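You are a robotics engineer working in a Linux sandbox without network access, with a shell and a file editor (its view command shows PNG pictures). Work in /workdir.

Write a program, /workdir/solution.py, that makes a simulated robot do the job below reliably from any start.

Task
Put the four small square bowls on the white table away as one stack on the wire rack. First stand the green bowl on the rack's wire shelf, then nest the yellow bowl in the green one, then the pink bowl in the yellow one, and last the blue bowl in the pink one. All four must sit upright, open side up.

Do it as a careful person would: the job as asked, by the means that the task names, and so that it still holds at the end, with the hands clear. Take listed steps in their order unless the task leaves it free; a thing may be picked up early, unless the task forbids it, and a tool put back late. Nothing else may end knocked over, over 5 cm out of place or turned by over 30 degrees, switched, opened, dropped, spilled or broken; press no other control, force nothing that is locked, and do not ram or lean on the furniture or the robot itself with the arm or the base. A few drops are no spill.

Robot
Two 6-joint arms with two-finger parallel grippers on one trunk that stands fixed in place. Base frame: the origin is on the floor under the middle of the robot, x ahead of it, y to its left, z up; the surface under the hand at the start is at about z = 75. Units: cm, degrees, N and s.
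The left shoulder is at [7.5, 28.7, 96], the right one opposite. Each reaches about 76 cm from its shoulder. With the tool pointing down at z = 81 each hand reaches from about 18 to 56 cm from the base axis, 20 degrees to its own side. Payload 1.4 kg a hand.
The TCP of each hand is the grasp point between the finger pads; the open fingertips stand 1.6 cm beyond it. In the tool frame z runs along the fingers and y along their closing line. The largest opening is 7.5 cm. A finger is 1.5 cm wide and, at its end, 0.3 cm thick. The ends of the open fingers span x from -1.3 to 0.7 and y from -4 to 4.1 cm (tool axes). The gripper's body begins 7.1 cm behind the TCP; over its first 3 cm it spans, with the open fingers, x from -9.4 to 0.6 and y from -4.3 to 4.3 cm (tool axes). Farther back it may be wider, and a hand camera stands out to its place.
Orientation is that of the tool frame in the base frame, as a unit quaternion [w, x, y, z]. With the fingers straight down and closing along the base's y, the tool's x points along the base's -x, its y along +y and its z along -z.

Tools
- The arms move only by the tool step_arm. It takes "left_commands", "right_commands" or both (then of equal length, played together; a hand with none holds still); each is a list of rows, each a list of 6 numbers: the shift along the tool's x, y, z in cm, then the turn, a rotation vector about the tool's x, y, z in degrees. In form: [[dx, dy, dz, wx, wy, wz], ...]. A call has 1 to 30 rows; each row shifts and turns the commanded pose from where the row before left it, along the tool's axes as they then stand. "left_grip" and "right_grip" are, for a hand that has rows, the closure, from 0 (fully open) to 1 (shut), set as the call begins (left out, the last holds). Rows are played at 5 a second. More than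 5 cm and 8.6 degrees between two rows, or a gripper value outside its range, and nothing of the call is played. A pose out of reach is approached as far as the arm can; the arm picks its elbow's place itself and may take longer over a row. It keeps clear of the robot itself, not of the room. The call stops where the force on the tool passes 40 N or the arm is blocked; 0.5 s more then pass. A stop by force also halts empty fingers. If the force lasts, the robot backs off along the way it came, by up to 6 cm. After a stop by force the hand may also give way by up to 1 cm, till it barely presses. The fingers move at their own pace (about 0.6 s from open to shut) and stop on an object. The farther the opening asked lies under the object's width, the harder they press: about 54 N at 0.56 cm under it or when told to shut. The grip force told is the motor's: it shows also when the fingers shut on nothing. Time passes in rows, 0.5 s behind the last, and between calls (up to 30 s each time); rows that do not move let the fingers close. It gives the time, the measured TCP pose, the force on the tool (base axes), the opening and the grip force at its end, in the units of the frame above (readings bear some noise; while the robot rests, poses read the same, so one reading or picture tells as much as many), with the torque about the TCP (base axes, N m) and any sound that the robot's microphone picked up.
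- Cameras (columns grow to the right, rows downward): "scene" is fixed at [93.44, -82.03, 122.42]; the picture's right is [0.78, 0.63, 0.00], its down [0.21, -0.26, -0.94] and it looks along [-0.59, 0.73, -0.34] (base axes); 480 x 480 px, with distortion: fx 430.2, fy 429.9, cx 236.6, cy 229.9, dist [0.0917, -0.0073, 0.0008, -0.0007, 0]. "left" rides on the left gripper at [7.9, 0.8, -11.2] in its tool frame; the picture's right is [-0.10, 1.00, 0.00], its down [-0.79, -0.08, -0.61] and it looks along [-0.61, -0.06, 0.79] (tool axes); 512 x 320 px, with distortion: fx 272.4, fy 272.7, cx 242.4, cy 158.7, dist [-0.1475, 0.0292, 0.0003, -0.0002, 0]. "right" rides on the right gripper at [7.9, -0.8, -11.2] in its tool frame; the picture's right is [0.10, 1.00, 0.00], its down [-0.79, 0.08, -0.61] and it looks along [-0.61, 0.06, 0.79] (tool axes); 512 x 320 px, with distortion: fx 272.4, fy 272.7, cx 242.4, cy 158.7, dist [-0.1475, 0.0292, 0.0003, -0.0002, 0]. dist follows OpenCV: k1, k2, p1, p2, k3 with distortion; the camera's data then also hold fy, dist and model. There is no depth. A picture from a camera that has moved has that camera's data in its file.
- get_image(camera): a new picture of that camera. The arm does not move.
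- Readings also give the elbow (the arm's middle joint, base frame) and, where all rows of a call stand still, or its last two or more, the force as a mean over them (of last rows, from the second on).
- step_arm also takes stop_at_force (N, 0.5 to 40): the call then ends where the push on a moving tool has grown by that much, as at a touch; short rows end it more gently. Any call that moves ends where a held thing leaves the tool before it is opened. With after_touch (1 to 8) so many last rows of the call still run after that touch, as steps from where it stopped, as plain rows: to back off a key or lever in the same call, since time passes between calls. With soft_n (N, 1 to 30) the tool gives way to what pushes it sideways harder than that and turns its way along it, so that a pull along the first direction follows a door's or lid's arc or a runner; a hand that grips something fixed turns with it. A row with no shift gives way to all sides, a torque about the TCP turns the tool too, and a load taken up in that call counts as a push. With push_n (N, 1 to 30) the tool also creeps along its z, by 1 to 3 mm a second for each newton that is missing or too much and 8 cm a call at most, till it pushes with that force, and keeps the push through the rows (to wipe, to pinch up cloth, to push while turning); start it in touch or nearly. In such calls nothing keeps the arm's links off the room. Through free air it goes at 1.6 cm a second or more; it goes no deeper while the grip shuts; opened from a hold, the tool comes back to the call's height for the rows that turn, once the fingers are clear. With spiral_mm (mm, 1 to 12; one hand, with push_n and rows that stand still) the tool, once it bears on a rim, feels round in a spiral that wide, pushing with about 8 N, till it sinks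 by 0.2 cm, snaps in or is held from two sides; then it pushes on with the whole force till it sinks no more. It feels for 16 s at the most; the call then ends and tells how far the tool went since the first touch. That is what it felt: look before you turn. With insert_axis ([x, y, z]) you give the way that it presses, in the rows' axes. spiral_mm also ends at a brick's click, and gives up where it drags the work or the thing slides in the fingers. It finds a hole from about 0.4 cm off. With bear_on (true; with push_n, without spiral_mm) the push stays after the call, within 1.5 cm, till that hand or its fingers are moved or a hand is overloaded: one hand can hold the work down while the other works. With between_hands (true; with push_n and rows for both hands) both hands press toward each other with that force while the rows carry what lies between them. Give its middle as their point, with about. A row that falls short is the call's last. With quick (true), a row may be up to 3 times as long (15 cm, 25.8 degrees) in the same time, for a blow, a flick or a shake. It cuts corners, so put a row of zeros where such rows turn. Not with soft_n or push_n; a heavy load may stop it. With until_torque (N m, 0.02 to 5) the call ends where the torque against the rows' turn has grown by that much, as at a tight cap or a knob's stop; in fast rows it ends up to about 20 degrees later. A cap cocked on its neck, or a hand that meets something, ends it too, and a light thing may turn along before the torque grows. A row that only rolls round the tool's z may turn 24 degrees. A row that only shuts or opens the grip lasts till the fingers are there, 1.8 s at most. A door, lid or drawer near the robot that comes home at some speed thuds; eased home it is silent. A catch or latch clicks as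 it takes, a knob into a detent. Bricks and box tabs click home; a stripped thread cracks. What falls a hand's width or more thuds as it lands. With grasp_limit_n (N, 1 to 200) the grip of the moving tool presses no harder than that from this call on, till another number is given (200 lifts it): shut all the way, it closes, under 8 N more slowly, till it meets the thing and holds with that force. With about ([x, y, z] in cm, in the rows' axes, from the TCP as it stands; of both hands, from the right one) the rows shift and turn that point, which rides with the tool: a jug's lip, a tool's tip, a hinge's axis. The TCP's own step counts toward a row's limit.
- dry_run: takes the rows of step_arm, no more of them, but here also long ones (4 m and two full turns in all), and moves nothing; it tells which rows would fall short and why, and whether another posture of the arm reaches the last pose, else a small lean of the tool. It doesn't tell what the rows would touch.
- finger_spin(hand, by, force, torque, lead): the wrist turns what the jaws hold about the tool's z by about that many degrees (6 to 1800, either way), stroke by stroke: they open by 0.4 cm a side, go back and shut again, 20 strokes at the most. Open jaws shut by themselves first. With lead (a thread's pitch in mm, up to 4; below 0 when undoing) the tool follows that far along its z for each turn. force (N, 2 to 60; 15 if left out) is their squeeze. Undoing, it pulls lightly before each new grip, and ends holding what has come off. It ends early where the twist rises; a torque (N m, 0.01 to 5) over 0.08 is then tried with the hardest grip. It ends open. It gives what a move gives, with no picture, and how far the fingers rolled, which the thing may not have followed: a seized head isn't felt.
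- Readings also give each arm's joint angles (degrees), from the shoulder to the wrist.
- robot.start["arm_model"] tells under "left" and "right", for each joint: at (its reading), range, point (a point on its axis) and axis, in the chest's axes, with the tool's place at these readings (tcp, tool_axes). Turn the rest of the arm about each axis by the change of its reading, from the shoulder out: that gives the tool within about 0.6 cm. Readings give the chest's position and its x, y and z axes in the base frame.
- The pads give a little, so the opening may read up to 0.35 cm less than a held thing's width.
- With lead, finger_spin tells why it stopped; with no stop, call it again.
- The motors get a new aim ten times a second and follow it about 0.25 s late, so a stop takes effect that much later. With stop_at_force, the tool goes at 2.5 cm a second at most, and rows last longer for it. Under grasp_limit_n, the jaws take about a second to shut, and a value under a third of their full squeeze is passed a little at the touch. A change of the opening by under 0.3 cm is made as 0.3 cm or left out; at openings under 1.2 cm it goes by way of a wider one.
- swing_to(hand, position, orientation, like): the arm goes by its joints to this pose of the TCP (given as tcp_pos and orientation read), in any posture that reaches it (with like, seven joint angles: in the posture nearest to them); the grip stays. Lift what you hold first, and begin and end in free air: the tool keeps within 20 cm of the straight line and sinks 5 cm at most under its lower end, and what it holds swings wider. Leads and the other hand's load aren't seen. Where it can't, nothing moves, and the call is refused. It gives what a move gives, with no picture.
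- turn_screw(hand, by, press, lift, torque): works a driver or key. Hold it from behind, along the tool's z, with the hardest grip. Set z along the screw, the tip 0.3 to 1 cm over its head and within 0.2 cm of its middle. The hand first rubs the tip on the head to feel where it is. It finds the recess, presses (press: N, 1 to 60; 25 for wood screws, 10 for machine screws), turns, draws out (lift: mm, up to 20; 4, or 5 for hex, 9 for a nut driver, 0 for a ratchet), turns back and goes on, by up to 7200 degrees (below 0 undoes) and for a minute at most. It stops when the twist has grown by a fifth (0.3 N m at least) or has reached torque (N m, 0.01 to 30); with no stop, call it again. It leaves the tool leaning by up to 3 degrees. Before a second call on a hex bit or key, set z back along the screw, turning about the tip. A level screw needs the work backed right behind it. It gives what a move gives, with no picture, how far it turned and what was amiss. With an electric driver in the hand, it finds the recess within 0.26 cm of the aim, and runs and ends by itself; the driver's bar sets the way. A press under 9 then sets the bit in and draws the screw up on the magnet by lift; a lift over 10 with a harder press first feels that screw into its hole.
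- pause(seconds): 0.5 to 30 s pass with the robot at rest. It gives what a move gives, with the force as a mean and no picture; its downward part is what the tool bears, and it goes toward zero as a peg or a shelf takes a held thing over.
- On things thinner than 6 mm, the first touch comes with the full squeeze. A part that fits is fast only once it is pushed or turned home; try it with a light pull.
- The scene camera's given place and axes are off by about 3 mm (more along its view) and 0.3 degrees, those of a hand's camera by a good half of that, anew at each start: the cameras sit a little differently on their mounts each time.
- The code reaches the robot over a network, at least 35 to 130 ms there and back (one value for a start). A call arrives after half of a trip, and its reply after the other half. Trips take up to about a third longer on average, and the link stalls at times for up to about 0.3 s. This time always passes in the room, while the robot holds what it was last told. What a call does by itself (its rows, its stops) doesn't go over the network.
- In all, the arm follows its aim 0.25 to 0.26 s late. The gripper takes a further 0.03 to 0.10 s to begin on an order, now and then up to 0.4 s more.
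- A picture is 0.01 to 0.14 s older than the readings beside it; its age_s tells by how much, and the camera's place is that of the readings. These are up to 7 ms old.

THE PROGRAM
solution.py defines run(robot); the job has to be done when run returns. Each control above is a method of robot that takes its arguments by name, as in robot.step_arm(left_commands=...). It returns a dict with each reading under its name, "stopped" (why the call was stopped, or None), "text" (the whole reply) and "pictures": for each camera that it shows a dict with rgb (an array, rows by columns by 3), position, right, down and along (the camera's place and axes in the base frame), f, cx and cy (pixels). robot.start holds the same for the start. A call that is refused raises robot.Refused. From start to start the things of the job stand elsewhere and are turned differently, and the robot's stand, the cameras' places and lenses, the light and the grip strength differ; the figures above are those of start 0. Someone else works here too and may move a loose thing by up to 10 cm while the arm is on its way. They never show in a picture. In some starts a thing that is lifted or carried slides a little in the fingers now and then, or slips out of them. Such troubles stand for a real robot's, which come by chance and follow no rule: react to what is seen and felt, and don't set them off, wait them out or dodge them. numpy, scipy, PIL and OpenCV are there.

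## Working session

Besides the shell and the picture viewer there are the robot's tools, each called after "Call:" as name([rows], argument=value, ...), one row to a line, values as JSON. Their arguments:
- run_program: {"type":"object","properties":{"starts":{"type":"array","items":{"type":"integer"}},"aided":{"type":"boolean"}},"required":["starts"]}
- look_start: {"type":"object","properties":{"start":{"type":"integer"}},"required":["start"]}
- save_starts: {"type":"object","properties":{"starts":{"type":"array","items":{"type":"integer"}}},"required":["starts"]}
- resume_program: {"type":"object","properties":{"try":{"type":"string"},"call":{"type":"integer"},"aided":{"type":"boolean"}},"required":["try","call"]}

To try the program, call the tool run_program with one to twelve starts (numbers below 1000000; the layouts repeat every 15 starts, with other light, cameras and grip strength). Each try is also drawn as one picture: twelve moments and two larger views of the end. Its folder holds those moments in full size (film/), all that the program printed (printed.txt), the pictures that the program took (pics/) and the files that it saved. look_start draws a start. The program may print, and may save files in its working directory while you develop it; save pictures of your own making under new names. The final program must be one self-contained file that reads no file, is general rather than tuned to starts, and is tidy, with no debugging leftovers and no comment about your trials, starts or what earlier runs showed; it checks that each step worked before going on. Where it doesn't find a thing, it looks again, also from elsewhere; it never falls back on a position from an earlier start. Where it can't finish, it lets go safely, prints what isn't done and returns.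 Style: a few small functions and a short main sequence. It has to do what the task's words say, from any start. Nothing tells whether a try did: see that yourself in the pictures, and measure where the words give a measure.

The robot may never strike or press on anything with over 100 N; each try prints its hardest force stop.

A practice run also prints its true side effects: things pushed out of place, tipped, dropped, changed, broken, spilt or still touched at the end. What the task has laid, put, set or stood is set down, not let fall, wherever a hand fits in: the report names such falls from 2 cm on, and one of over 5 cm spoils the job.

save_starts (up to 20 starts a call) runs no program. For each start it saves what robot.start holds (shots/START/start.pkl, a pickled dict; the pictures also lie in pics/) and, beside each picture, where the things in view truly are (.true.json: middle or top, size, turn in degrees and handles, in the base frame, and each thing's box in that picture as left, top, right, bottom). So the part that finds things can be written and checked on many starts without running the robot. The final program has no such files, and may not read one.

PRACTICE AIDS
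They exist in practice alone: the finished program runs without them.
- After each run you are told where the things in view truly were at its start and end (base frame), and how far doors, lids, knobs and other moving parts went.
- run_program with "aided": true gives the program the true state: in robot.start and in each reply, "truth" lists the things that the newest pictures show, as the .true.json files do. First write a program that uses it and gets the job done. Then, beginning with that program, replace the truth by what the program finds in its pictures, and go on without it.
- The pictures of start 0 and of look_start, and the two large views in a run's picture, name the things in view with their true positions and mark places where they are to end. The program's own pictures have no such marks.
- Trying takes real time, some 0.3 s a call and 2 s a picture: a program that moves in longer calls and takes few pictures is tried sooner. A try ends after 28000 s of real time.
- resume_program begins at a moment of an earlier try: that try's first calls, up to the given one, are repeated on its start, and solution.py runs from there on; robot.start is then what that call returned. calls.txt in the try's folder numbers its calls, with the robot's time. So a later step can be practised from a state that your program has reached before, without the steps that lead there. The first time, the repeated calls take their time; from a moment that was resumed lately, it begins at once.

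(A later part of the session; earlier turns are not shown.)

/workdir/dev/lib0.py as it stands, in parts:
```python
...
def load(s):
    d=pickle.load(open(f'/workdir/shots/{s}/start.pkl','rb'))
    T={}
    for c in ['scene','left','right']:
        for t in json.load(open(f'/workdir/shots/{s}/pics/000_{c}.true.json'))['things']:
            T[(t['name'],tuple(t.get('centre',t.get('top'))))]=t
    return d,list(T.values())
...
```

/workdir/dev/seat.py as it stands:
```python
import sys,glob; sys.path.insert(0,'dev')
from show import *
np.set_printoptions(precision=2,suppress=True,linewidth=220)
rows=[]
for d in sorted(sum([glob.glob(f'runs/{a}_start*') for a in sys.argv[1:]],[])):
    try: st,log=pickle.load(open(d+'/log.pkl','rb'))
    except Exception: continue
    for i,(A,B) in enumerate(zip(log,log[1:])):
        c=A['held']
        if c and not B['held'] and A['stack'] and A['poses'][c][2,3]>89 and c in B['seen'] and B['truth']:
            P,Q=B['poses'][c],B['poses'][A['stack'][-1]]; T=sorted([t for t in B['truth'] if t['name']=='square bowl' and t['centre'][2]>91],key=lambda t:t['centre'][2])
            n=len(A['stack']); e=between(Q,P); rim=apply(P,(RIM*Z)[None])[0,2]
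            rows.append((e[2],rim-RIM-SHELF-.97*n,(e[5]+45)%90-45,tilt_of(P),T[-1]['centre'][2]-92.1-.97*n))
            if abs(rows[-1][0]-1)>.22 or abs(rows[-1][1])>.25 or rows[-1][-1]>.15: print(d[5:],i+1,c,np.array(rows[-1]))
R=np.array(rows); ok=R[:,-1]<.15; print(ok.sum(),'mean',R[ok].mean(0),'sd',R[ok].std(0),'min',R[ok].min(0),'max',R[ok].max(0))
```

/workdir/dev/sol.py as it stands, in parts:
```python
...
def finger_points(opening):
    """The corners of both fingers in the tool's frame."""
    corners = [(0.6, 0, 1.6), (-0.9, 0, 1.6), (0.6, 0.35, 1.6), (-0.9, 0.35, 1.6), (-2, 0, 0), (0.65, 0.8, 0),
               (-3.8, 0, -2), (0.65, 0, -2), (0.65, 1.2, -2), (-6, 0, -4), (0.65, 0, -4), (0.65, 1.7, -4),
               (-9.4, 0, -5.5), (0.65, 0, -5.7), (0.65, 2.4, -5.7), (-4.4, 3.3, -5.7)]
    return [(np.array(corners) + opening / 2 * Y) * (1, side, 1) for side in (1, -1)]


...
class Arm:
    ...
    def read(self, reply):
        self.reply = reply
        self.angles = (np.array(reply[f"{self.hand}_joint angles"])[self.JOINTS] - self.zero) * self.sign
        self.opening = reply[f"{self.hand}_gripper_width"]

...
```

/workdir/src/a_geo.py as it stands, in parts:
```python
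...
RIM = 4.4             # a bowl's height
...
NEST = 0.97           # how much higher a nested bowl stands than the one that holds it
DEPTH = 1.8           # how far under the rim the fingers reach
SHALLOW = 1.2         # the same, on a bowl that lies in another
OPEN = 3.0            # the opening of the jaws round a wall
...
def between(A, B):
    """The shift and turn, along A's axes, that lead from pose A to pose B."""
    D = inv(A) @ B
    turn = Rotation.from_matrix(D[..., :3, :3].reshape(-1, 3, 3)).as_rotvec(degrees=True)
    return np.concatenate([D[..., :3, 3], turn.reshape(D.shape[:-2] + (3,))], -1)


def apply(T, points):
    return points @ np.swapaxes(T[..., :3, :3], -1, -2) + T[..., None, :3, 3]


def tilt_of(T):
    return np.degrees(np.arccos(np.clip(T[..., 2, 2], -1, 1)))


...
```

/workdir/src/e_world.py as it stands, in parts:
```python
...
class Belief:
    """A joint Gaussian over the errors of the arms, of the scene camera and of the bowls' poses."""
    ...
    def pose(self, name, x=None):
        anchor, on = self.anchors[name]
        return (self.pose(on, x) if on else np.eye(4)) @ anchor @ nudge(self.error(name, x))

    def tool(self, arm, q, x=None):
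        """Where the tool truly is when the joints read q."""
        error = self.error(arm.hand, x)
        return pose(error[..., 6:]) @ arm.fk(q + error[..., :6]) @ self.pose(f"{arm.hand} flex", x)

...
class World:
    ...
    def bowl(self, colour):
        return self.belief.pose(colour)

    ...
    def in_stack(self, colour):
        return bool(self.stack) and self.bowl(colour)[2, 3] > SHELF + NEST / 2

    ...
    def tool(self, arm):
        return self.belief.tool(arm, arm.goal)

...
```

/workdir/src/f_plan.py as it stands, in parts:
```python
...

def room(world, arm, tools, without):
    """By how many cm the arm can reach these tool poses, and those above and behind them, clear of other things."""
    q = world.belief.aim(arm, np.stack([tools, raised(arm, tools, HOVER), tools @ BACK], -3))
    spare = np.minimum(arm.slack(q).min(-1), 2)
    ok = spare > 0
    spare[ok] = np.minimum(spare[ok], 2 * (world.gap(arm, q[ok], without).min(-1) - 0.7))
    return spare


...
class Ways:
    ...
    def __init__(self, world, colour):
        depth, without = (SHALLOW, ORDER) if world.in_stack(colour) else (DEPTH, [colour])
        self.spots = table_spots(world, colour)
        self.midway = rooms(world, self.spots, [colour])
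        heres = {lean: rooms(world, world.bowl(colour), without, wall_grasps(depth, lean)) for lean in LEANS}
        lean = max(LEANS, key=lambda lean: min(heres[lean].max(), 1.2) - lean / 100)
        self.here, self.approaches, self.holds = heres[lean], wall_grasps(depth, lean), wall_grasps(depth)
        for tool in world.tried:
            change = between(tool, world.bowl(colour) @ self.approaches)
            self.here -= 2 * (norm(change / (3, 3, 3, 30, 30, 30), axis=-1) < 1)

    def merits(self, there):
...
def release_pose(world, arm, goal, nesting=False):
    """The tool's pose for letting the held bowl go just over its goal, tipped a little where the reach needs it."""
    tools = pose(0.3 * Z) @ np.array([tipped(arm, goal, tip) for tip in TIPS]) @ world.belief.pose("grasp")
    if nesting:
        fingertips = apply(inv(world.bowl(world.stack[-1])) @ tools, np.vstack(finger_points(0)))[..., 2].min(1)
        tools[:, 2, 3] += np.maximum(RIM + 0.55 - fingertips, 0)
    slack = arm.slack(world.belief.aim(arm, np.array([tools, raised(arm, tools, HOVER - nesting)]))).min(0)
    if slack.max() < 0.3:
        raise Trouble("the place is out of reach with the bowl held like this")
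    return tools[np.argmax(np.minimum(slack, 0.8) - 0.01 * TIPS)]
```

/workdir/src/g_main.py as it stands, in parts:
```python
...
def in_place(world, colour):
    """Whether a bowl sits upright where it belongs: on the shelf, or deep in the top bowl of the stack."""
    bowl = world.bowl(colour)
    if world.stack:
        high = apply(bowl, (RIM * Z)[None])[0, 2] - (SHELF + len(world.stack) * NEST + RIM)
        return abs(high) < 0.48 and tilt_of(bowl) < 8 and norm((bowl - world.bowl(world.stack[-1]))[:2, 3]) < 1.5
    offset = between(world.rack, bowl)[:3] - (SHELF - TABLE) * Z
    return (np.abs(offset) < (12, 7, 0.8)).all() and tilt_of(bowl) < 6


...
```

```bash
cd /workdir && cat > dev/rel.py <<'EOF'
"""true offsets at release vs. outcome: python dev/rel.py 012 013 ..."""
import sys,glob,re; sys.path.insert(0,'dev')
from show import *
np.set_printoptions(precision=2,suppress=True,linewidth=220)
rows=[]
for d in sorted(sum([glob.glob(f'runs/{a}_start*') for a in sys.argv[1:]],[])):
    try: st,log=pickle.load(open(d+'/log.pkl','rb'))
    except Exception: continue
    calls={}
    for l in open(d+'/log.txt'):
        m=re.match(r'\s+call (\d+) (\w+) (\d+) rows t ([\d.]+) tcp \[(.*?)\] F \[(.*?)\] w ([\d.]+)',l)
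        if m: calls[int(m[1])]=(m[2],np.array(eval(m[5])),float(m[7]))
    for i,(A,B) in enumerate(zip(log,log[1:])):
        c=A['held']
        if not(c and not B['held'] and A['stack'] and A['poses'][c][2,3]>89 and A['truth'] and B['truth']): continue
        T=lambda L:sorted([t for t in L['truth'] if t['name']=='square bowl' and t['centre'][2]>91],key=lambda t:t['centre'][2])
        n=len(A['stack']); TA,TB=T(A),T(B)
        if len(TA)!=n+1 or len(TB)!=n+1: continue
        k=max(x for x in calls if x<A['call']); seq=[x for x in calls if A['call']<x<B['call']]
        shut=[x for x in seq if calls[x][2]<0.6]; opened=[x for x in seq if calls[x][2]>0.6]
        if not shut: continue
        at=lambda x:np.array(TA[-1]['centre'])+calls[x][1]-calls[k][1]-np.array(TA[-2]['centre'])-0.97*Z
        b=Belief(); b.__dict__=A['after']; P=A['poses'][c]; tool=P@b.pose('grasp')
        w=(tool[:3,3]-P[:3,3])*(1,1,0); w=max([s*P[:3,j] for s in(1,-1) for j in(0,1)],key=lambda v:v@w)*(1,1,0); w/=norm(w)
        u=np.cross(Z,w); u*=np.sign(-u@tool[:3,2]-1e-9) if abs(u@tool[:3,2])>0.02 else np.sign(-u[0])
        F=np.array([w,u,Z])
        mv=F@(np.array(TB[0]['centre'])-TA[0]['centre'])
        r=dict(d=d[5:],c=c[0],off=F@at(shut[-1]),low=min(at(x)[2] for x in shut),op=F@at(opened[0]),up=F@at(opened[1]),yaw=(TA[-1]['yaw']-TA[-2]['yaw']+45)%90-45,mv=mv[:2],dyaw=(TB[0]['yaw']-TA[0]['yaw']+45)%90-45,tilt=TB[-1]['tilt'],high=TB[-1]['centre'][2]-92.1-.97*n,pitch=np.degrees(np.arcsin(-u@tool[:3,2])),tip=TA[-1]['tilt'],reach=norm(P[:2,3]-(7.5,28.7 if A['holder']=='left' else -28.7)))
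        rows.append(r)
for r in sorted(rows,key=lambda r:r['low']):
    print(r['d'],r['c'],'off',r['off'],'low %.2f'%r['low'],'up',r['up'],'yaw %3.0f'%r['yaw'],'pitch %3.0f'%r['pitch'],'reach %.0f'%r['reach'],'| mv',r['mv'].round(1),'%2.0f'%r['dyaw'],'tilt',r['tilt'],'high %.1f'%r['high'], '<<<<' if r['tilt']>=2 else '')
pickle.dump(rows,open('dev/rel.pkl','wb'))
EOF
ls runs | cut -c1-3 | uniq -c | tr '\n' ' '; python dev/rel.py 019 012 013
```

```text
      1 003       6 004       1 005       2 006       1 007       3 008      12 009       1 010       1 011      12 012       8 013       4 014       3 015       4 016       5 017       3 018      12 019 019_start71 y off [ 0.03 -0.13  1.06] low 0.55 up [0.23 0.27 2.35] yaw   1 pitch  44 reach 63 | mv [0.2 0. ] -1 tilt 0 high 0.0 
019_start63 p off [-0.06 -0.3   0.61] low 0.61 up [0.28 0.41 2.03] yaw   0 pitch  54 reach 64 | mv [ 0.5 -0. ]  5 tilt 0 high -0.0 
013_start56 y off [ 0.14 -0.15  0.67] low 0.67 up [ 0.61 -0.22  2.34] yaw   4 pitch  48 reach 63 | mv [ 0.4 -0.2]  1 tilt 0 high 0.0 
012_start51 b off [ 0.03 -0.27  0.74] low 0.68 up [1.74 4.93 4.84] yaw   2 pitch  52 reach 65 | mv [1.3 1.7]  0 tilt 0 high -0.0 
013_start51 p off [-0.06 -0.16  0.75] low 0.75 up [ 0.64 -0.27  3.  ] yaw  -3 pitch  55 reach 65 | mv [ 0.3 -0.2]  1 tilt 0 high -0.0 
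019_start71 b off [-0.09 -0.26  0.86] low 0.77 up [0.37 0.61 2.23] yaw   1 pitch  48 reach 63 | mv [0.7 0.1] -3 tilt 3 high 0.2 <<<<
012_start7 p off [-0.09  0.3   1.16] low 0.81 up [1.41 5.46 4.63] yaw  -1 pitch  53 reach 68 | mv [0.1 0.3] -1 tilt 0 high -0.0 
019_start63 b off [-0.14 -0.34  0.91] low 0.85 up [0.24 0.35 2.42] yaw  -3 pitch  54 reach 64 | mv [ 0.6 -0. ]  4 tilt 6 high 0.4 <<<<
012_start45 p off [ 0.01 -0.43  1.01] low 0.86 up [1.32 5.03 3.98] yaw  -1 pitch  55 reach 66 | mv [-0.3 -0.2] -3 tilt 0 high -0.0 
013_start56 b off [0.12 0.03 0.87] low 0.87 up [ 0.57 -0.15  3.81] yaw   1 pitch  48 reach 64 | mv [ 0.5 -0.2] -2 tilt 1 high -0.0 
012_start29 b off [-0.07 -0.02  0.87] low 0.87 up [1.11 4.64 5.36] yaw   2 pitch  49 reach 62 | mv [ 0.6 -0.1] -3 tilt 0 high -0.0 
012_start52 b off [0.15 0.28 1.22] low 0.87 up [1.16 5.92 3.95] yaw  -4 pitch  58 reach 69 | mv [-0.2  0. ] -4 tilt 0 high -0.0 
012_start29 y off [-0.06  0.21  0.88] low 0.88 up [1.31 4.56 4.84] yaw   1 pitch  45 reach 62 | mv [0. 0.]  0 tilt 0 high 0.0 
012_start7 b off [0.18 0.31 1.62] low 0.91 up [1.52 5.71 4.92] yaw  -2 pitch  54 reach 68 | mv [0.  0.1]  0 tilt 0 high -0.0 
013_start58 p off [-0.4  -0.45  0.95] low 0.95 up [ 0.26 -0.29  2.02] yaw  -2 pitch  53 reach 62 | mv [ 0.3 -0.1]  1 tilt 0 high -0.0 
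019_start66 y off [-0.05 -0.13  0.95] low 0.95 up [0.27 0.37 2.46] yaw  -7 pitch  54 reach 65 | mv [0. 0.] -1 tilt 0 high 0.0 
019_start72 p off [-0.19 -0.16  0.95] low 0.95 up [0.16 0.19 2.27] yaw   0 pitch  45 reach 61 | mv [0. 0.]  0 tilt 0 high -0.0 
012_start28 p off [-0.03 -0.02  0.99] low 0.99 up [1.13 5.17 4.33] yaw  -1 pitch  55 reach 61 | mv [0.5 0.6]  4 tilt 4 high 0.3 <<<<
019_start74 b off [ 0.07 -0.05  0.99] low 0.99 up [0.37 0.37 2.13] yaw  -2 pitch  48 reach 63 | mv [ 0.3 -0.1] -1 tilt 0 high -0.0 
019_start67 y off [0.03 0.35 1.68] low 1.00 up [0.23 0.74 2.74] yaw  -1 pitch  58 reach 70 | mv [0.2 0.1]  0 tilt 1 high 0.1 
012_start52 p off [-0.15 -0.47  1.66] low 1.02 up [1.17 5.13 4.62] yaw   0 pitch  58 reach 69 | mv [0.6 0.4]  9 tilt 1 high 0.1 
012_start28 y off [-0.15 -0.03  1.04] low 1.04 up [0.86 4.93 4.53] yaw  -5 pitch  55 reach 62 | mv [0.2 0.4]  6 tilt 3 high 0.2 <<<<
019_start71 p off [-0.22 -0.17  1.04] low 1.04 up [0.24 0.53 2.16] yaw   2 pitch  49 reach 63 | mv [-0.1 -0.1]  2 tilt 0 high -0.0 
019_start74 y off [-0.05  0.02  1.05] low 1.05 up [0.17 0.39 2.73] yaw   4 pitch  48 reach 63 | mv [0.  0.1]  2 tilt 0 high 0.0 
012_start48 p off [ 0.05 -0.2   1.1 ] low 1.10 up [1.42 4.62 4.75] yaw  -1 pitch  50 reach 62 | mv [0. 0.] -1 tilt 0 high -0.0 
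013_start51 y off [-0.07  0.09  1.1 ] low 1.10 up [ 0.46 -0.12  3.35] yaw  -4 pitch  53 reach 65 | mv [-0.   0.1]  0 tilt 0 high 0.0 
013_start51 b off [-0.02 -0.31  2.32] low 1.11 up [ 0.53 -0.51  3.8 ] yaw  -1 pitch  55 reach 67 | mv [-0.1 -0. ] -1 tilt 0 high -0.0 
019_start70 p off [ 0.28 -0.05  1.13] low 1.13 up [0.49 0.31 2.48] yaw  -1 pitch  40 reach 58 | mv [ 0.1 -0.1]  0 tilt 0 high -0.0 
019_start75 b off [ 0.01 -0.28  1.14] low 1.14 up [0.29 0.25 2.64] yaw  -1 pitch  54 reach 65 | mv [ 0.1 -0. ]  0 tilt 0 high -0.0 
019_start66 b off [-0.03 -0.26  1.16] low 1.16 up [0.21 0.15 2.68] yaw  -5 pitch  54 reach 65 | mv [ 0.2 -0.2] -1 tilt 3 high 0.2 <<<<
019_start75 p off [ 0.05 -0.25  1.16] low 1.16 up [0.47 0.31 2.67] yaw   0 pitch  55 reach 64 | mv [-0.3 -0. ] -2 tilt 0 high -0.0 
019_start66 p off [-0.28 -0.49  1.16] low 1.16 up [0.05 0.11 3.75] yaw  -2 pitch  49 reach 65 | mv [-0.1 -0.1] -1 tilt 2 high 0.2 <<<<
019_start77 p off [ 0.1  -0.14  1.19] low 1.19 up [0.53 0.39 2.35] yaw   0 pitch  44 reach 59 | mv [0. 0.]  0 tilt 0 high -0.0 
012_start47 y off [0.08 0.21 1.2 ] low 1.20 up [1.6  3.66 6.09] yaw   0 pitch  35 reach 59 | mv [0. 0.] -1 tilt 0 high 0.0 
013_start56 p off [ 0.   -0.37  1.2 ] low 1.20 up [ 0.25 -0.34  2.17] yaw  -2 pitch  49 reach 64 | mv [ 0.3 -0.1] -2 tilt 0 high -0.0 
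019_start75 y off [-0.07  0.17  1.2 ] low 1.20 up [0.25 0.48 2.45] yaw  -4 pitch  48 reach 64 | mv [0. 0.]  0 tilt 0 high 0.0 
012_start29 p off [-0.1  -0.6   1.22] low 1.22 up [1.1  4.2  4.99] yaw   0 pitch  49 reach 63 | mv [ 0.4 -0.4] -5 tilt 1 high 0.1 
012_start45 b off [0.32 0.04 1.32] low 1.23 up [2.09 5.06 5.11] yaw  -1 pitch  49 reach 66 | mv [0.1 0.1] -3 tilt 0 high -0.0 
012_start46 p off [-0.12 -0.18  1.35] low 1.25 up [1.77 3.   6.26] yaw   1 pitch  31 reach 57 | mv [0.2 0.1]  2 tilt 2 high 0.1 <<<<
019_start63 y off [-0.16 -0.13  1.25] low 1.25 up [0.06 0.4  2.46] yaw  -5 pitch  53 reach 64 | mv [-0.1 -0. ] -1 tilt 0 high 0.0 
019_start73 y off [-0.07  0.04  1.26] low 1.26 up [0.13 0.42 2.43] yaw  -5 pitch  53 reach 63 | mv [0. 0.] -1 tilt 0 high 0.0 
012_start50 y off [0.07 0.13 1.27] low 1.27 up [1.65 3.96 5.82] yaw  -1 pitch  40 reach 59 | mv [-0.1  0. ]  1 tilt 0 high 0.0 
013_start58 y off [ 0.01 -0.22  1.29] low 1.29 up [ 0.58 -0.49  3.09] yaw  -3 pitch  48 reach 62 | mv [ 0.  -0.1] -1 tilt 0 high 0.0 
019_start74 p off [-0.04 -0.06  1.29] low 1.29 up [0.12 0.28 2.48] yaw  -1 pitch  47 reach 63 | mv [-0.1  0. ]  0 tilt 0 high -0.0 
012_start51 y off [-0.09 -0.02  1.3 ] low 1.30 up [1.22 5.14 4.26] yaw  -5 pitch  54 reach 65 | mv [-0.3  0. ] -2 tilt 0 high 0.0 
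012_start49 y off [-0.02  0.2   1.34] low 1.34 up [2.07 1.67 6.94] yaw  -1 pitch  15 reach 49 | mv [0. 0.]  0 tilt 0 high 0.0 
012_start9 p off [0.05 0.18 1.34] low 1.34 up [1.94 1.84 7.1 ] yaw   1 pitch  15 reach 43 | mv [0. 0.]  0 tilt 0 high -0.0 
012_start47 b off [0.13 0.21 1.35] low 1.35 up [1.55 4.22 5.97] yaw   1 pitch  40 reach 59 | mv [0. 0.]  0 tilt 0 high -0.0 
012_start48 y off [-0.15  0.13  1.36] low 1.36 up [1.41 4.78 5.01] yaw  -3 pitch  49 reach 62 | mv [-0.1 -0. ] -1 tilt 0 high 0.0 
012_start50 p off [-0.11  0.22  1.36] low 1.36 up [1.31 4.5  5.76] yaw  -1 pitch  45 reach 59 | mv [0. 0.]  0 tilt 0 high -0.0 
019_start69 p off [ 0.16 -0.    1.37] low 1.37 up [ 0.78 -0.02  3.16] yaw   0 pitch  15 reach 43 | mv [0. 0.]  0 tilt 0 high -0.0 
012_start7 y off [-0.02  0.19  1.37] low 1.37 up [1.48 5.27 4.46] yaw   2 pitch  54 reach 68 | mv [0.1 0.3]  2 tilt 0 high 0.0 
013_start55 b off [0.1  0.11 1.4 ] low 1.40 up [0.58 0.06 3.08] yaw   0 pitch  41 reach 59 | mv [0. 0.]  0 tilt 0 high -0.0 
012_start9 b off [0.49 0.18 1.41] low 1.41 up [2.24 1.88 7.32] yaw   0 pitch  15 reach 43 | mv [0. 0.]  0 tilt 0 high -0.0 
019_start72 y off [0.16 0.36 1.41] low 1.41 up [0.38 0.63 2.55] yaw   2 pitch  39 reach 61 | mv [0.1 0.1]  0 tilt 0 high 0.0 
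012_start48 b off [-0.12 -0.05  1.44] low 1.44 up [1.25 4.65 5.24] yaw  -1 pitch  51 reach 62 | mv [0. 0.]  0 tilt 0 high -0.0 
013_start58 b off [-0.07 -0.23  1.44] low 1.44 up [ 0.43 -0.43  3.26] yaw  -4 pitch  53 reach 63 | mv [0. 0.]  0 tilt 0 high -0.0 
019_start77 b off [0.14 0.14 1.45] low 1.45 up [0.42 0.46 2.68] yaw   1 pitch  41 reach 59 | mv [0. 0.]  0 tilt 0 high -0.0 
012_start51 p off [-0.27 -0.25  1.46] low 1.46 up [1.01 4.96 4.51] yaw  -2 pitch  55 reach 66 | mv [-0.2 -0.1] -1 tilt 0 high -0.0 
019_start70 y off [-0.06  0.2   1.46] low 1.46 up [0.24 0.57 2.63] yaw   0 pitch  35 reach 58 | mv [0. 0.]  0 tilt 0 high 0.0 
013_start55 p off [-0.01 -0.03  1.47] low 1.47 up [ 0.35 -0.17  2.97] yaw   0 pitch  40 reach 59 | mv [0. 0.]  0 tilt 0 high -0.0 
019_start70 b off [0.18 0.32 1.48] low 1.48 up [0.38 0.59 3.26] yaw  -2 pitch  35 reach 58 | mv [0. 0.]  0 tilt 0 high -0.0 
019_start67 b off [0.13 0.62 1.52] low 1.52 up [0.2  0.92 2.84] yaw  -4 pitch  59 reach 70 | mv [-0.   0.2] -2 tilt 0 high -0.0 
019_start69 b off [0.25 0.33 1.52] low 1.52 up [0.71 0.4  3.23] yaw   2 pitch  15 reach 43 | mv [0. 0.]  0 tilt 0 high -0.0 
019_start73 b off [ 0.08 -0.22  1.53] low 1.53 up [0.34 0.32 3.98] yaw  -2 pitch  54 reach 63 | mv [0. 0.] -1 tilt 0 high -0.0 
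012_start28 b off [-0.21 -0.38  1.53] low 1.53 up [1.56 4.15 5.38] yaw  -3 pitch  49 reach 62 | mv [ 0.2 -0.2]  1 tilt 3 high 0.2 <<<<
012_start47 p off [0.03 0.12 1.55] low 1.55 up [1.57 3.61 6.24] yaw  -1 pitch  35 reach 59 | mv [0. 0.]  0 tilt 0 high -0.0 
019_start77 y off [0.11 0.13 1.55] low 1.55 up [0.51 0.52 2.79] yaw   0 pitch  35 reach 59 | mv [0. 0.]  1 tilt 0 high 0.0 
019_start76 b off [0.29 0.11 1.55] low 1.55 up [0.71 0.51 3.24] yaw  -1 pitch  29 reach 56 | mv [0. 0.] -1 tilt 0 high -0.0 
012_start46 b off [0.26 0.05 1.56] low 1.56 up [1.85 3.25 6.43] yaw   0 pitch  30 reach 56 | mv [0. 0.]  0 tilt 2 high 0.1 <<<<
012_start50 b off [0.09 0.15 1.59] low 1.59 up [1.51 4.43 5.69] yaw   0 pitch  45 reach 59 | mv [0.  0.1]  0 tilt 0 high -0.0 
012_start45 y off [-0.01 -0.15  1.6 ] low 1.60 up [0.92 5.01 4.77] yaw  -3 pitch  53 reach 65 | mv [-0.5 -0.1] -2 tilt 0 high 0.0 
019_start76 p off [0.19 0.17 1.61] low 1.61 up [0.49 0.55 3.26] yaw   0 pitch  31 reach 56 | mv [0. 0.]  0 tilt 0 high -0.0 
012_start49 p off [0.12 0.09 1.65] low 1.65 up [1.86 1.79 7.37] yaw   0 pitch  15 reach 49 | mv [0. 0.]  0 tilt 0 high -0.0 
019_start73 p off [ 0.02 -0.45  1.67] low 1.67 up [0.16 0.12 2.74] yaw   0 pitch  55 reach 63 | mv [0. 0.]  0 tilt 0 high -0.0 
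019_start76 y off [0.1  0.1  1.73] low 1.73 up [0.59 0.42 2.85] yaw   1 pitch  30 reach 56 | mv [0. 0.]  0 tilt 0 high 0.0 
012_start46 y off [0.22 0.12 1.73] low 1.73 up [1.89 3.34 6.55] yaw   2 pitch  31 reach 57 | mv [0. 0.]  1 tilt 0 high 0.0 
013_start55 y off [ 0.02 -0.07  1.73] low 1.73 up [0.48 0.15 2.78] yaw   2 pitch  34 reach 59 | mv [0. 0.]  1 tilt 0 high 0.0 
012_start49 b off [0.1  0.48 1.75] low 1.75 up [1.83 2.   7.61] yaw   0 pitch  14 reach 49 | mv [0. 0.]  0 tilt 0 high -0.0 
019_start72 b off [-0.01 -0.18  1.75] low 1.75 up [0.2  0.25 2.63] yaw  -1 pitch  44 reach 61 | mv [0. 0.]  1 tilt 0 high -0.0 
019_start69 y off [-0.07  0.24  1.88] low 1.88 up [-0.08  0.84  3.37] yaw   0 pitch  14 reach 43 | mv [-0.3  0.1]  1 tilt 0 high 0.0 
012_start52 y off [0.11 0.04 1.91] low 1.91 up [1.33 5.47 4.3 ] yaw  -2 pitch  57 reach 69 | mv [0. 0.] -1 tilt 0 high 0.0 
012_start9 y off [0.16 0.02 1.96] low 1.96 up [2.13 1.88 7.78] yaw   1 pitch  16 reach 43 | mv [-0.1  0. ]  1 tilt 0 high 0.0 
019_start67 p off [-0.01 -0.14  1.97] low 1.97 up [0.25 0.21 2.94] yaw  -3 pitch  60 reach 70 | mv [-0.1 -0.2] -1 tilt 0 high -0.0 
```

View /workdir/runs/019_start63/film.png

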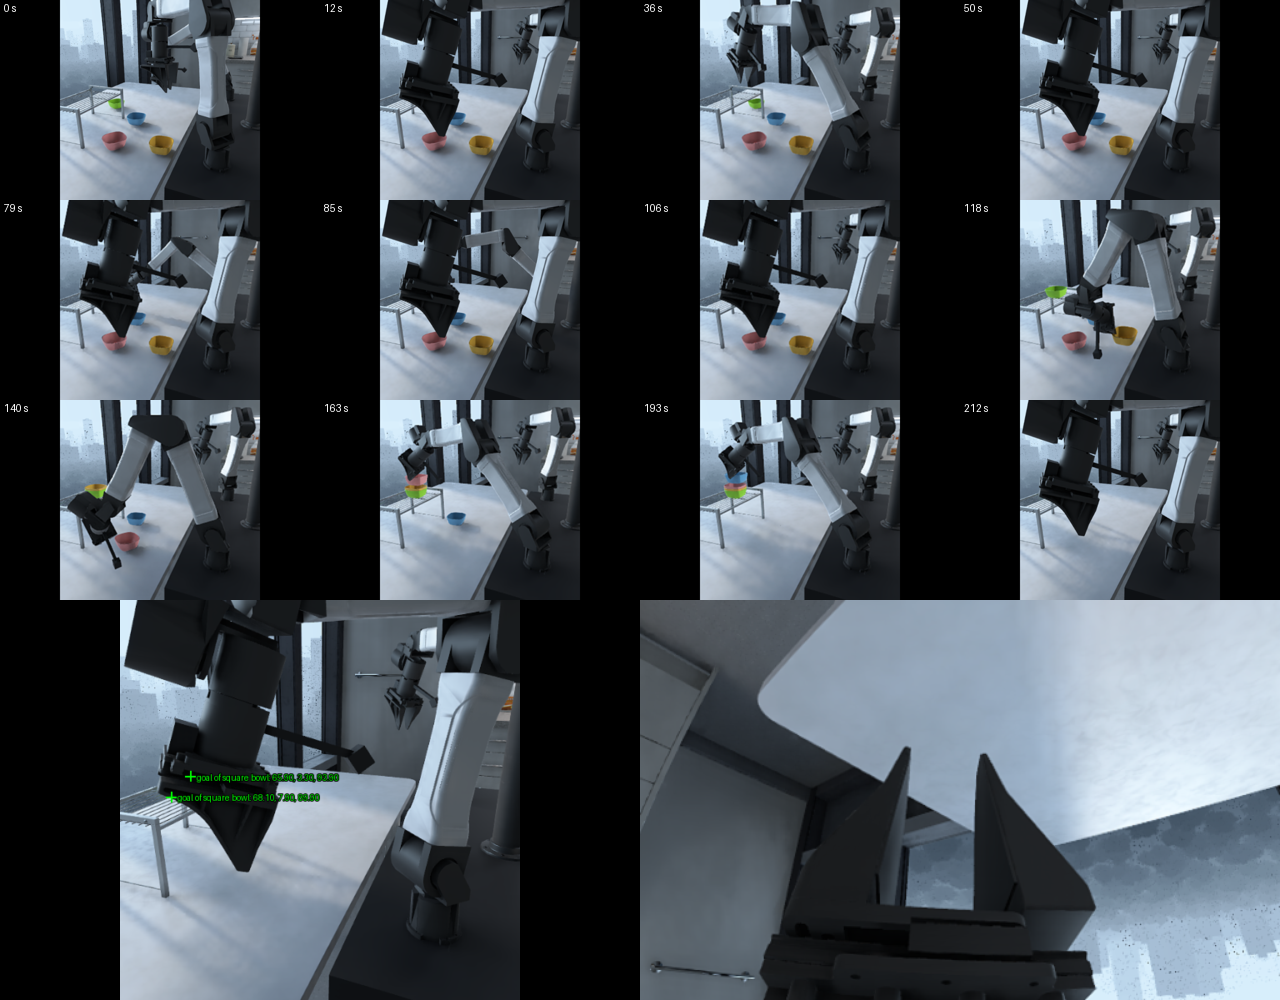

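```bash
cd /workdir && python dev/seat.py 012 013 019 009; cat dev/inject.py dev/inject3.py; cp -r src src_v3
```

```text
009_start3 14 yellow [1.44 0.48 0.09 0.61 0.63]
009_start3 20 pink [1.05 0.64 4.88 1.35 0.66]
009_start3 26 blue [ 1.    0.75 -0.49  1.46  0.69]
009_start8 20 pink [1.18 0.05 2.29 2.91 0.16]
009_start8 26 blue [ 0.74 -0.11 -0.77  0.64 -0.01]
012_start28 14 yellow [ 0.92  0.07 -0.89  2.94  0.23]
012_start28 20 pink [ 1.08  0.19 -0.82  3.89  0.26]
012_start28 26 blue [0.92 0.16 0.43 2.43 0.19]
012_start48 22 pink [ 1.18  0.32  0.99  0.78 -0.04]
012_start48 28 blue [ 0.77  0.03 -0.56  1.24 -0.01]
012_start51 31 blue [ 0.75 -0.1   0.51  2.53 -0.01]
013_start51 33 blue [ 0.7   0.05  0.54  1.07 -0.01]
013_start55 25 pink [ 0.81 -0.25 -0.08  0.9  -0.04]
019_start63 32 blue [1.46 0.46 0.76 4.84 0.39]
019_start66 29 pink [ 1.01  0.14 -1.24  3.33  0.16]
019_start66 35 blue [ 0.97  0.13 -0.1   3.14  0.19]
019_start70 22 pink [ 0.81 -0.25  0.6   0.46 -0.04]
019_start71 28 blue [1.12 0.11 0.42 2.74 0.19]
104 mean [ 0.96  0.01 -0.41  1.18 -0.  ] sd [0.1  0.1  1.08 0.71 0.03] min [ 0.7  -0.25 -4.84  0.19 -0.04] max [1.18 0.32 1.99 3.12 0.13]


# ================================================================ development: injected faults
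import random as _random
_F = {'done': set()}
def _plan(world):
    if 'rng' not in _F:
        _F['rng'] = _random.Random(int(world.robot.start['pictures']['scene']['rgb'].sum()))
        kinds = [None, 'askew', 'off']; _F['rng'].shuffle(kinds)
        _F['plan'] = dict(zip(ORDER[1:], kinds)); print(_F['plan'])
    return _F['plan'].get(world.held) if world.held not in _F['done'] else None
_release_pose = release_pose
def release_pose(world, arm, goal, nesting=False):
    kind = _plan(world) if nesting else None
    if not kind: return _release_pose(world, arm, goal, nesting)
    for sign in (1, -1):
        try: return _release_pose(world, arm, goal @ (upright(0, 0, 0.7, sign * 28) if kind == 'askew' else upright(sign * 1.8, sign * 1.2, 1.0, 10)), nesting)
        except Trouble: pass
    return _release_pose(world, arm, goal, nesting)
_nest = nest
def nest(world, arm):
    held = world.held; say('INJECT', _plan(world), held)
    try: _nest(world, arm)
    finally: _F['done'].add(held)


# ================================================================ development: always lean
_wall_grasps = wall_grasps; _F = {'lean': 0, 'done': set()}
_ways = Ways.__init__
def ways_init(self, world, colour):
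    _ways(self, world, colour)
    if _F['lean'] and np.allclose(self.approaches, self.holds):
        A = wall_grasps(DEPTH, _F['lean']); here = rooms(world, world.bowl(colour), [colour], A)
        for a, arm in enumerate(world.arms):
            T = world.bowl(colour) @ A; out = outward(arm, T); z = T[..., :3, 2] * (1, 1, 0)
            here[a][(out * z).sum(-1) / norm(z, axis=-1) < 0.85] = -np.inf
        if merit(here, self.midway).max() > NO_WAY: self.approaches, self.here = A, here
Ways.__init__ = ways_init
_choose = choose
def choose(world, colour, goal):
    _F['lean'] = 0 if colour in _F['done'] else dict(zip(ORDER, (42, 30, 42, 30)))[colour]; _F['done'].add(colour)
    try: return _choose(world, colour, goal)
    finally: _F['lean'] = 0
```

```bash
cd /workdir && grep -n 'truth \[(' runs/009_start3/log.txt | cut -c1-200 | awk 'NR%2==1' | head -20; grep -n 'in_place\|shelf_spot' runs/009_start3/log.txt | grep '<<'; grep -n 'green (' runs/009_start3/log.txt | cut -c1-200 | tail -18
```

```text
84:       truth [([69.6, -22.3, 81.7], -23.0, 2)]
103:       truth [([65.8, 1.4, 92.1], 2.0, 0)]
135:       truth [([65.8, 1.4, 92.1], 2.0, 0)]
157:       truth [([65.8, 1.4, 92.1], 2.0, 0), ([63.7, 1.4, 97.7], 125.0, 2)]
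179:       truth [([65.3, 2.0, 92.1], 13.0, 0), ([65.3, 2.0, 93.7], 125.0, 1)]
203:       truth [([65.3, 2.0, 92.1], 13.0, 0), ([65.3, 2.0, 93.7], 125.0, 1)]
223:       truth [([65.3, 2.0, 92.1], 13.0, 0), ([65.3, 2.0, 93.7], 125.0, 1), ([64.3, 3.0, 99.2], -151.0, 1)]
247:       truth [([65.1, 1.4, 92.1], 5.0, 0), ([65.1, 1.4, 93.7], 118.0, 0), ([65.1, 1.4, 94.7], -153.0, 1)]
266:       truth [([65.1, 1.4, 92.1], 5.0, 0), ([65.1, 1.4, 93.7], 118.0, 0), ([65.1, 1.4, 94.7], -153.0, 1)]
286:       truth [([65.1, 1.4, 92.1], 5.0, 0), ([65.1, 1.4, 93.7], 118.0, 0), ([65.1, 1.4, 94.7], -153.0, 1), ([63.8, 2.0, 100.3], -151.0, 1)]
307:       truth [([65.1, 1.4, 92.1], 5.0, 0), ([65.1, 1.4, 93.7], 117.0, 0), ([65.1, 1.4, 94.7], -153.0, 0), ([65.1, 1.4, 95.7], -153.0, 0)]
53:<< in_place (np.False_, [-29.91, -3.01, 0.0], 0.2) cpu 0.0
55:<< shelf_spot ('(66.41 1.56 89.90 yaw 91.0 tilt 0.0)', '(-6.00 2.10 14.90 yaw 0.0 tilt 0.0)') cpu 0.7
105:<< in_place (np.True_, [-6.02, 2.12, 14.94], 1.1) cpu 0.0
107:<< in_place (np.False_, [13.57, 37.8, -15.43], 0.2) cpu 0.0
181:<< in_place (np.True_, [0.16, -0.32, 1.44], 0.6) cpu 0.0
183:<< in_place (np.False_, [-8.73, 23.01, -16.14], 0.2) cpu 0.0
249:<< in_place (np.True_, [-0.05, 0.3, 1.05], 1.3) cpu 0.0
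251:<< in_place (np.False_, [-17.58, 2.45, -17.6], 0.3) cpu 0.0
309:<< in_place (np.True_, [-0.02, 0.02, 1.0], 1.5) cpu 0.0
12:       green (71.57 -22.46 75.00 yaw 59.8 tilt 0.1) err [ 0.26 -0.26 -0.  ] yaw -4.2 truetilt 0 z [75.0, 79.4] 
24:       green (71.84 -22.27 75.00 yaw 63.5 tilt 0.2) err [ 0.53 -0.07  0.  ] yaw -0.5 truetilt 0 z [75.0, 79.4] 
65:       green (72.14 -22.30 75.00 yaw 64.7 tilt 0.3) err [ 0.83 -0.09  0.  ] yaw 0.7 truetilt 0 z [75.0, 79.4] 
73:       green (72.03 -22.17 75.01 yaw 64.9 tilt 0.3) err [0.72 0.03 0.01] yaw 0.9 truetilt 0 z [75.0, 79.4] 
83:       green (70.27 -22.29 79.80 yaw 66.0 tilt 1.7) err [0.62 0.05 0.3 ] yaw -1.0 truetilt 2 z [79.3, 84.1] inhand [ 0.15 -0.06  0.25  0.9   1.36  0.79]
90:       green (65.06 0.72 94.82 yaw 91.1 tilt 1.0) err [0.56 0.16 0.42] yaw -0.9 truetilt 1 z [94.3, 98.9] inhand [ 0.19 -0.05  0.24  0.68  1.44  1.43]
102:       green (66.38 1.54 89.94 yaw 91.1 tilt 1.1) err [0.62 0.16 0.04] yaw -0.9 truetilt 0 z [89.9, 94.3] 
120:       green (65.63 1.47 89.90 yaw 35.6 tilt 0.0) err [-0.17  0.07  0.  ] yaw 33.6 truetilt 0 z [89.9, 94.3] 
155:       green (65.44 1.58 89.89 yaw 35.4 tilt 0.3) err [-0.37  0.19 -0.01] yaw 33.4 truetilt 0 z [89.9, 94.3] 
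165:       green (65.44 1.65 89.89 yaw 35.5 tilt 0.7) err [ 0.04  0.17 -0.01] yaw 31.5 truetilt 3 z [89.7, 94.6] 
177:       green (65.43 2.11 89.90 yaw 29.4 tilt 0.6) err [0.13 0.13 0.  ] yaw 16.4 truetilt 0 z [89.9, 94.3] 
220:       green (65.43 1.98 89.89 yaw 24.7 tilt 0.5) err [ 0.11 -0.   -0.01] yaw 11.7 truetilt 0 z [89.9, 94.3] 
232:       green (65.50 1.65 89.90 yaw 18.3 tilt 0.5) err [ 0.19 -0.33  0.  ] yaw 5.3 truetilt 0 z [89.9, 94.3] 
245:       green (65.45 1.02 89.91 yaw 10.6 tilt 0.4) err [ 0.35 -0.36  0.01] yaw 5.6 truetilt 0 z [89.9, 94.3] 
283:       green (65.44 1.08 89.90 yaw 10.5 tilt 0.3) err [ 0.34 -0.31  0.  ] yaw 5.5 truetilt 0 z [89.9, 94.3] 
293:       green (65.44 1.02 89.91 yaw 10.3 tilt 0.4) err [ 0.35 -0.36  0.01] yaw 5.3 truetilt 0 z [89.9, 94.3] 
305:       green (65.48 0.97 89.91 yaw 10.2 tilt 0.4) err [ 0.39 -0.41  0.01] yaw 5.2 truetilt 0 z [89.9, 94.3] 
```

```bash
cd /workdir && python - <<'EOF'
import re
def sub(path, a, b):
    s=open(path).read(); assert s.count(a)==1,(path,a); open(path,'w').write(s.replace(a,b))
sub('src/a_geo.py','DEPTH = 1.8 ','DEPTH = 1.5 ')
sub('src/a_geo.py','SHALLOW = 1.2 ','SHALLOW = 1.1 ')
sub('src/f_plan.py','''def room(world, arm, tools, without):''','''def over_rim(world, tools):
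    """How high the fingers are over the rim of the stack's top bowl."""
    return apply(inv(world.bowl(world.stack[-1])) @ tools, np.vstack(finger_points(0)))[..., 2].min(-1) - RIM


def room(world, arm, tools, without):''')
sub('src/f_plan.py','''        fingertips = apply(inv(world.bowl(world.stack[-1])) @ tools, np.vstack(finger_points(0)))[..., 2].min(1)
        tools[:, 2, 3] += np.maximum(RIM + 0.55 - fingertips, 0)
''','''        tools[:, 2, 3] += np.maximum(0.85 - over_rim(world, tools), 0)
''')
sub('src/f_plan.py','''        for tool in world.tried:
            change = between(tool, world.bowl(colour) @ self.approaches)
            self.here -= 2 * (norm(change / (3, 3, 3, 30, 30, 30), axis=-1) < 1)
''','''        tools = world.bowl(colour) @ self.approaches
        if world.in_stack(colour):
            self.here += 4 * np.minimum(over_rim(world, tools) - 0.4, 0)
        for tool in world.tried:
            self.here -= 2 * (norm(between(tool, tools) / (3, 3, 3, 30, 30, 30), axis=-1) < 1)
''')
sub('src/g_main.py','''    """Whether a bowl sits upright where it belongs: on the shelf, or deep in the top bowl of the stack."""
''','''    """Whether a bowl sits upright where it belongs: on the shelf, or deep in the top bowl of the stack.

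    Each new attempt is allowed a little more height, since it may be the bowls below that stand high.
    """
''')
sub('src/g_main.py','''        return abs(high) < 0.48 and tilt_of(bowl) < 8 and norm((bowl - world.bowl(world.stack[-1]))[:2, 3]) < 1.5
''','''        aside = norm((bowl - world.bowl(world.stack[-1]))[:2, 3])
        return abs(high) < 0.38 + 0.03 * len(world.tried) and aside < 1.5 and tilt_of(bowl) < 6
''')
EOF
dev/build.sh dev; awk 'length>120{print FILENAME": "FNR": "length}' src/*.py
```

```text
1172 dev/sol.py
src/b_arm.py: 14: 123
src/b_arm.py: 110: 130
src/c_view.py: 51: 128
src/d_rack.py: 5: 129
src/d_rack.py: 52: 123
src/e_world.py: 64: 124
src/e_world.py: 150: 123
src/e_world.py: 160: 121
src/e_world.py: 166: 124
src/e_world.py: 199: 149
src/e_world.py: 235: 125
src/f_plan.py: 70: 125
src/g_main.py: 127: 126
```

Call:
run_program(starts=[63,66,71,28,29,51,56,52], aided=true)

```text
start 63: the program ran to its end; ended at 287 s after 134 calls; force stops 0; side effects: none; picture: runs/020_start63/film.png
truly, at the start (base frame, cm): square bowl middle [71.3, -22.2, 77.2], turned -26.0 degrees; wire rack top [68.1, 7.9, 89.9], turned -90.0 degrees; square bowl middle [27.7, 14.1, 77.2], turned 6.0 degrees; green bowl top [71.3, -22.2, 75.4], turned -26.0 degrees; square bowl middle [46.8, 17.7, 77.2], turned -128.0 degrees; yellow bowl top [27.7, 14.1, 75.4], turned 6.0 degrees; square bowl middle [48.6, -5.4, 77.2], turned -172.0 degrees; pink bowl top [46.8, 17.7, 75.4], turned -128.0 degrees
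truly, at the end (base frame, cm): square bowl middle [65.4, 1.7, 92.1], turned -2.0 degrees; wire rack top [68.1, 7.9, 89.9], turned -90.0 degrees; square bowl middle [65.4, 1.7, 93.1], turned 88.0 degrees; green bowl top [65.4, 1.7, 90.3], turned -2.0 degrees; square bowl middle [65.4, 1.7, 94.0], turned -92.0 degrees; yellow bowl top [65.4, 1.7, 91.3], turned 88.0 degrees; square bowl middle [65.4, 1.7, 95.0], turned 178.0 degrees; pink bowl top [65.4, 1.7, 92.3], turned -92.0 degrees
looks 39 cpu 63 t 287.2 ['pick: the green bowl has moved', 'pick: the green bowl is not in sight'] 2

start 66: the program ran to its end; ended at 240 s after 113 calls; force stops 0; side effects: none; picture: runs/020_start66/film.png
truly, at the start (base frame, cm): square bowl middle [65.5, -31.8, 77.2], turned 150.0 degrees; wire rack top [73.0, 6.6, 89.9], turned -90.0 degrees; square bowl middle [32.2, 8.0, 77.2], turned 8.0 degrees; green bowl top [65.5, -31.8, 75.4], turned 150.0 degrees; square bowl middle [48.4, 18.1, 77.2], turned 141.0 degrees; yellow bowl top [32.2, 8.0, 75.4], turned 8.0 degrees; square bowl middle [48.1, -2.9, 77.2], turned 30.0 degrees; pink bowl top [48.4, 18.1, 75.4], turned 141.0 degrees
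truly, at the end (base frame, cm): square bowl middle [68.8, 6.1, 92.1], turned 177.0 degrees; wire rack top [73.0, 6.6, 89.9], turned -90.0 degrees; square bowl middle [68.8, 6.1, 93.1], turned 87.0 degrees; green bowl top [68.8, 6.1, 90.3], turned 177.0 degrees; square bowl middle [68.8, 6.1, 94.0], turned 177.0 degrees; yellow bowl top [68.8, 6.1, 91.3], turned 87.0 degrees; square bowl middle [68.8, 6.1, 95.0], turned 87.0 degrees; pink bowl top [68.8, 6.1, 92.3], turned 177.0 degrees
looks 34 cpu 48 t 239.9 [] 0

start 71: the program ran to its end; ended at 204 s after 113 calls; force stops 0; side effects: none; picture: runs/020_start71/film.png
truly, at the start (base frame, cm): square bowl middle [63.7, -37.9, 77.2], turned -74.0 degrees; wire rack top [73.1, -7.7, 89.9], turned -90.0 degrees; square bowl middle [33.0, -6.5, 77.2], turned -126.0 degrees; green bowl top [63.7, -37.9, 75.4], turned -74.0 degrees; square bowl middle [49.0, -3.5, 77.2], turned 25.0 degrees; yellow bowl top [33.0, -6.5, 75.4], turned -126.0 degrees; square bowl middle [53.0, -23.9, 77.2], turned -79.0 degrees; pink bowl top [49.0, -3.5, 75.4], turned 25.0 degrees
truly, at the end (base frame, cm): square bowl middle [69.5, -12.0, 92.1], turned -104.0 degrees; wire rack top [73.1, -7.7, 89.9], turned -90.0 degrees; square bowl middle [69.5, -12.0, 93.1], turned 166.0 degrees; green bowl top [69.5, -12.0, 90.3], turned -104.0 degrees; square bowl middle [69.5, -12.0, 94.0], turned -14.0 degrees; yellow bowl top [69.5, -12.0, 91.3], turned 166.0 degrees; square bowl middle [69.5, -12.0, 95.0], turned -104.0 degrees; pink bowl top [69.5, -12.0, 92.3], turned -14.0 degrees
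looks 31 cpu 43 t 204.0 ['pick: the green bowl has moved'] 1

start 28: the program ran to its end; ended at 269 s after 116 calls; force stops 0; side effects: none; picture: runs/020_start28/film.png
truly, at the start (base frame, cm): square bowl middle [69.4, -20.6, 77.2], turned 114.0 degrees; wire rack top [68.1, 11.6, 89.9], turned -90.0 degrees; square bowl middle [32.1, 11.9, 77.2], turned -178.0 degrees; green bowl top [69.4, -20.6, 75.4], turned 114.0 degrees; square bowl middle [45.4, 26.5, 77.2], turned -175.0 degrees; yellow bowl top [32.1, 11.9, 75.4], turned -178.0 degrees; square bowl middle [49.5, 6.0, 77.2], turned 30.0 degrees; pink bowl top [45.4, 26.5, 75.4], turned -175.0 degrees; wire rack middle [68.3, 11.2, 83.5], turned -90.0 degrees
truly, at the end (base frame, cm): square bowl middle [65.9, 8.3, 92.1], turned -178.0 degrees; wire rack top [68.1, 11.6, 89.9], turned -90.0 degrees; square bowl middle [65.9, 8.3, 93.1], turned -88.0 degrees; green bowl top [65.9, 8.3, 90.3], turned -178.0 degrees; square bowl middle [65.9, 8.3, 94.0], turned -178.0 degrees; yellow bowl top [65.9, 8.3, 91.3], turned -88.0 degrees; square bowl middle [65.9, 8.3, 95.0], turned 2.0 degrees; pink bowl top [65.9, 8.3, 92.3], turned -178.0 degrees
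looks 35 cpu 77 t 268.9 ['pick: the green bowl has moved', 'pick: the right arm finds no free way'] 2

start 29: the program ran to its end; ended at 195 s after 101 calls; force stops 0; side effects: none; picture: runs/020_start29/film.png
truly, at the start (base frame, cm): square bowl middle [56.8, -40.0, 77.2], turned -178.0 degrees; wire rack top [68.1, -9.1, 89.9], turned -90.0 degrees; square bowl middle [32.0, -4.0, 77.2], turned 47.0 degrees; green bowl top [56.8, -40.0, 75.4], turned -178.0 degrees; square bowl middle [50.5, 4.5, 77.2], turned -112.0 degrees; yellow bowl top [32.0, -4.0, 75.4], turned 47.0 degrees; square bowl middle [50.3, -16.4, 77.2], turned 76.0 degrees; pink bowl top [50.5, 4.5, 75.4], turned -112.0 degrees
truly, at the end (base frame, cm): square bowl middle [67.4, -14.2, 92.1], turned -111.0 degrees; square bowl middle [67.4, -14.2, 93.1], turned -21.0 degrees; green bowl top [67.4, -14.2, 90.3], turned -111.0 degrees; square bowl middle [67.4, -14.2, 94.0], turned -111.0 degrees; yellow bowl top [67.4, -14.2, 91.3], turned -21.0 degrees; square bowl middle [67.4, -14.2, 95.0], turned 69.0 degrees; pink bowl top [67.4, -14.2, 92.3], turned -111.0 degrees
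looks 31 cpu 35 t 194.6 ['pick: the pink bowl has moved'] 1

start 51: the program ran to its end; ended at 260 s after 133 calls; force stops 0; side effects: none; picture: runs/020_start51/film.png
truly, at the start (base frame, cm): square bowl middle [65.5, -31.8, 77.2], turned 150.0 degrees; wire rack top [73.0, 6.6, 89.9], turned -90.0 degrees; square bowl middle [32.2, 8.0, 77.2], turned 8.0 degrees; green bowl top [65.5, -31.8, 75.4], turned 150.0 degrees; square bowl middle [48.4, 18.1, 77.2], turned 141.0 degrees; yellow bowl top [32.2, 8.0, 75.4], turned 8.0 degrees; square bowl middle [48.1, -2.9, 77.2], turned 30.0 degrees; pink bowl top [48.4, 18.1, 75.4], turned 141.0 degrees
truly, at the end (base frame, cm): square bowl middle [70.7, 6.0, 92.1], turned 180.0 degrees; square bowl middle [70.7, 6.0, 93.1], turned 90.0 degrees; green bowl top [70.7, 6.0, 90.3], turned 180.0 degrees; square bowl middle [70.7, 6.0, 94.0], turned 180.0 degrees; yellow bowl top [70.7, 6.0, 91.3], turned 90.0 degrees; square bowl middle [70.7, 6.0, 95.0], turned 90.0 degrees; pink bowl top [70.7, 6.0, 92.3], turned 180.0 degrees
looks 36 cpu 57 t 260.2 ['pick: the green bowl has moved'] 1

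start 56: the program ran to its end; ended at 171 s after 90 calls; force stops 0; side effects: none; picture: runs/020_start56/film.png
truly, at the start (base frame, cm): square bowl middle [63.7, -37.9, 77.2], turned -74.0 degrees; wire rack top [73.1, -7.7, 89.9], turned -90.0 degrees; square bowl middle [33.0, -6.5, 77.2], turned -126.0 degrees; green bowl top [63.7, -37.9, 75.4], turned -74.0 degrees; square bowl middle [49.0, -3.5, 77.2], turned 25.0 degrees; yellow bowl top [33.0, -6.5, 75.4], turned -126.0 degrees; square bowl middle [53.0, -23.9, 77.2], turned -79.0 degrees; pink bowl top [49.0, -3.5, 75.4], turned 25.0 degrees
truly, at the end (base frame, cm): square bowl middle [69.0, -14.8, 92.1], turned -104.0 degrees; wire rack top [73.1, -7.7, 89.9], turned -90.0 degrees; square bowl middle [69.0, -14.8, 93.1], turned 166.0 degrees; green bowl top [69.0, -14.8, 90.3], turned -104.0 degrees; square bowl middle [69.0, -14.8, 94.0], turned -14.0 degrees; yellow bowl top [69.0, -14.8, 91.3], turned 166.0 degrees; square bowl middle [69.0, -14.8, 95.0], turned -104.0 degrees; pink bowl top [69.0, -14.8, 92.3], turned -14.0 degrees
looks 29 cpu 33 t 171.4 [] 0

start 52: the program ran to its end; ended at 214 s after 113 calls; force stops 0; side effects: none; picture: runs/020_start52/film.png
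truly, at the start (base frame, cm): square bowl middle [66.7, -24.2, 77.2], turned 8.0 degrees; wire rack top [76.3, 6.6, 89.9], turned -90.0 degrees; square bowl middle [37.9, -0.5, 77.2], turned -15.0 degrees; green bowl top [66.7, -24.2, 75.4], turned 8.0 degrees; square bowl middle [52.2, 16.2, 77.2], turned -149.0 degrees; yellow bowl top [37.9, -0.5, 75.4], turned -15.0 degrees; square bowl middle [54.9, -10.8, 77.2], turned -110.0 degrees; pink bowl top [52.2, 16.2, 75.4], turned -149.0 degrees
truly, at the end (base frame, cm): square bowl middle [71.9, -1.5, 92.1], turned -31.0 degrees; wire rack top [76.3, 6.6, 89.9], turned -90.0 degrees; square bowl middle [71.9, -1.5, 93.1], turned 59.0 degrees; green bowl top [71.9, -1.5, 90.3], turned -31.0 degrees; square bowl middle [71.9, -1.5, 94.0], turned -121.0 degrees; yellow bowl top [71.9, -1.5, 91.3], turned 59.0 degrees; square bowl middle [71.9, -1.5, 95.0], turned -31.0 degrees; pink bowl top [71.9, -1.5, 92.3], turned -121.0 degrees
looks 31 cpu 39 t 213.5 ['pick: the green bowl has moved'] 1
```

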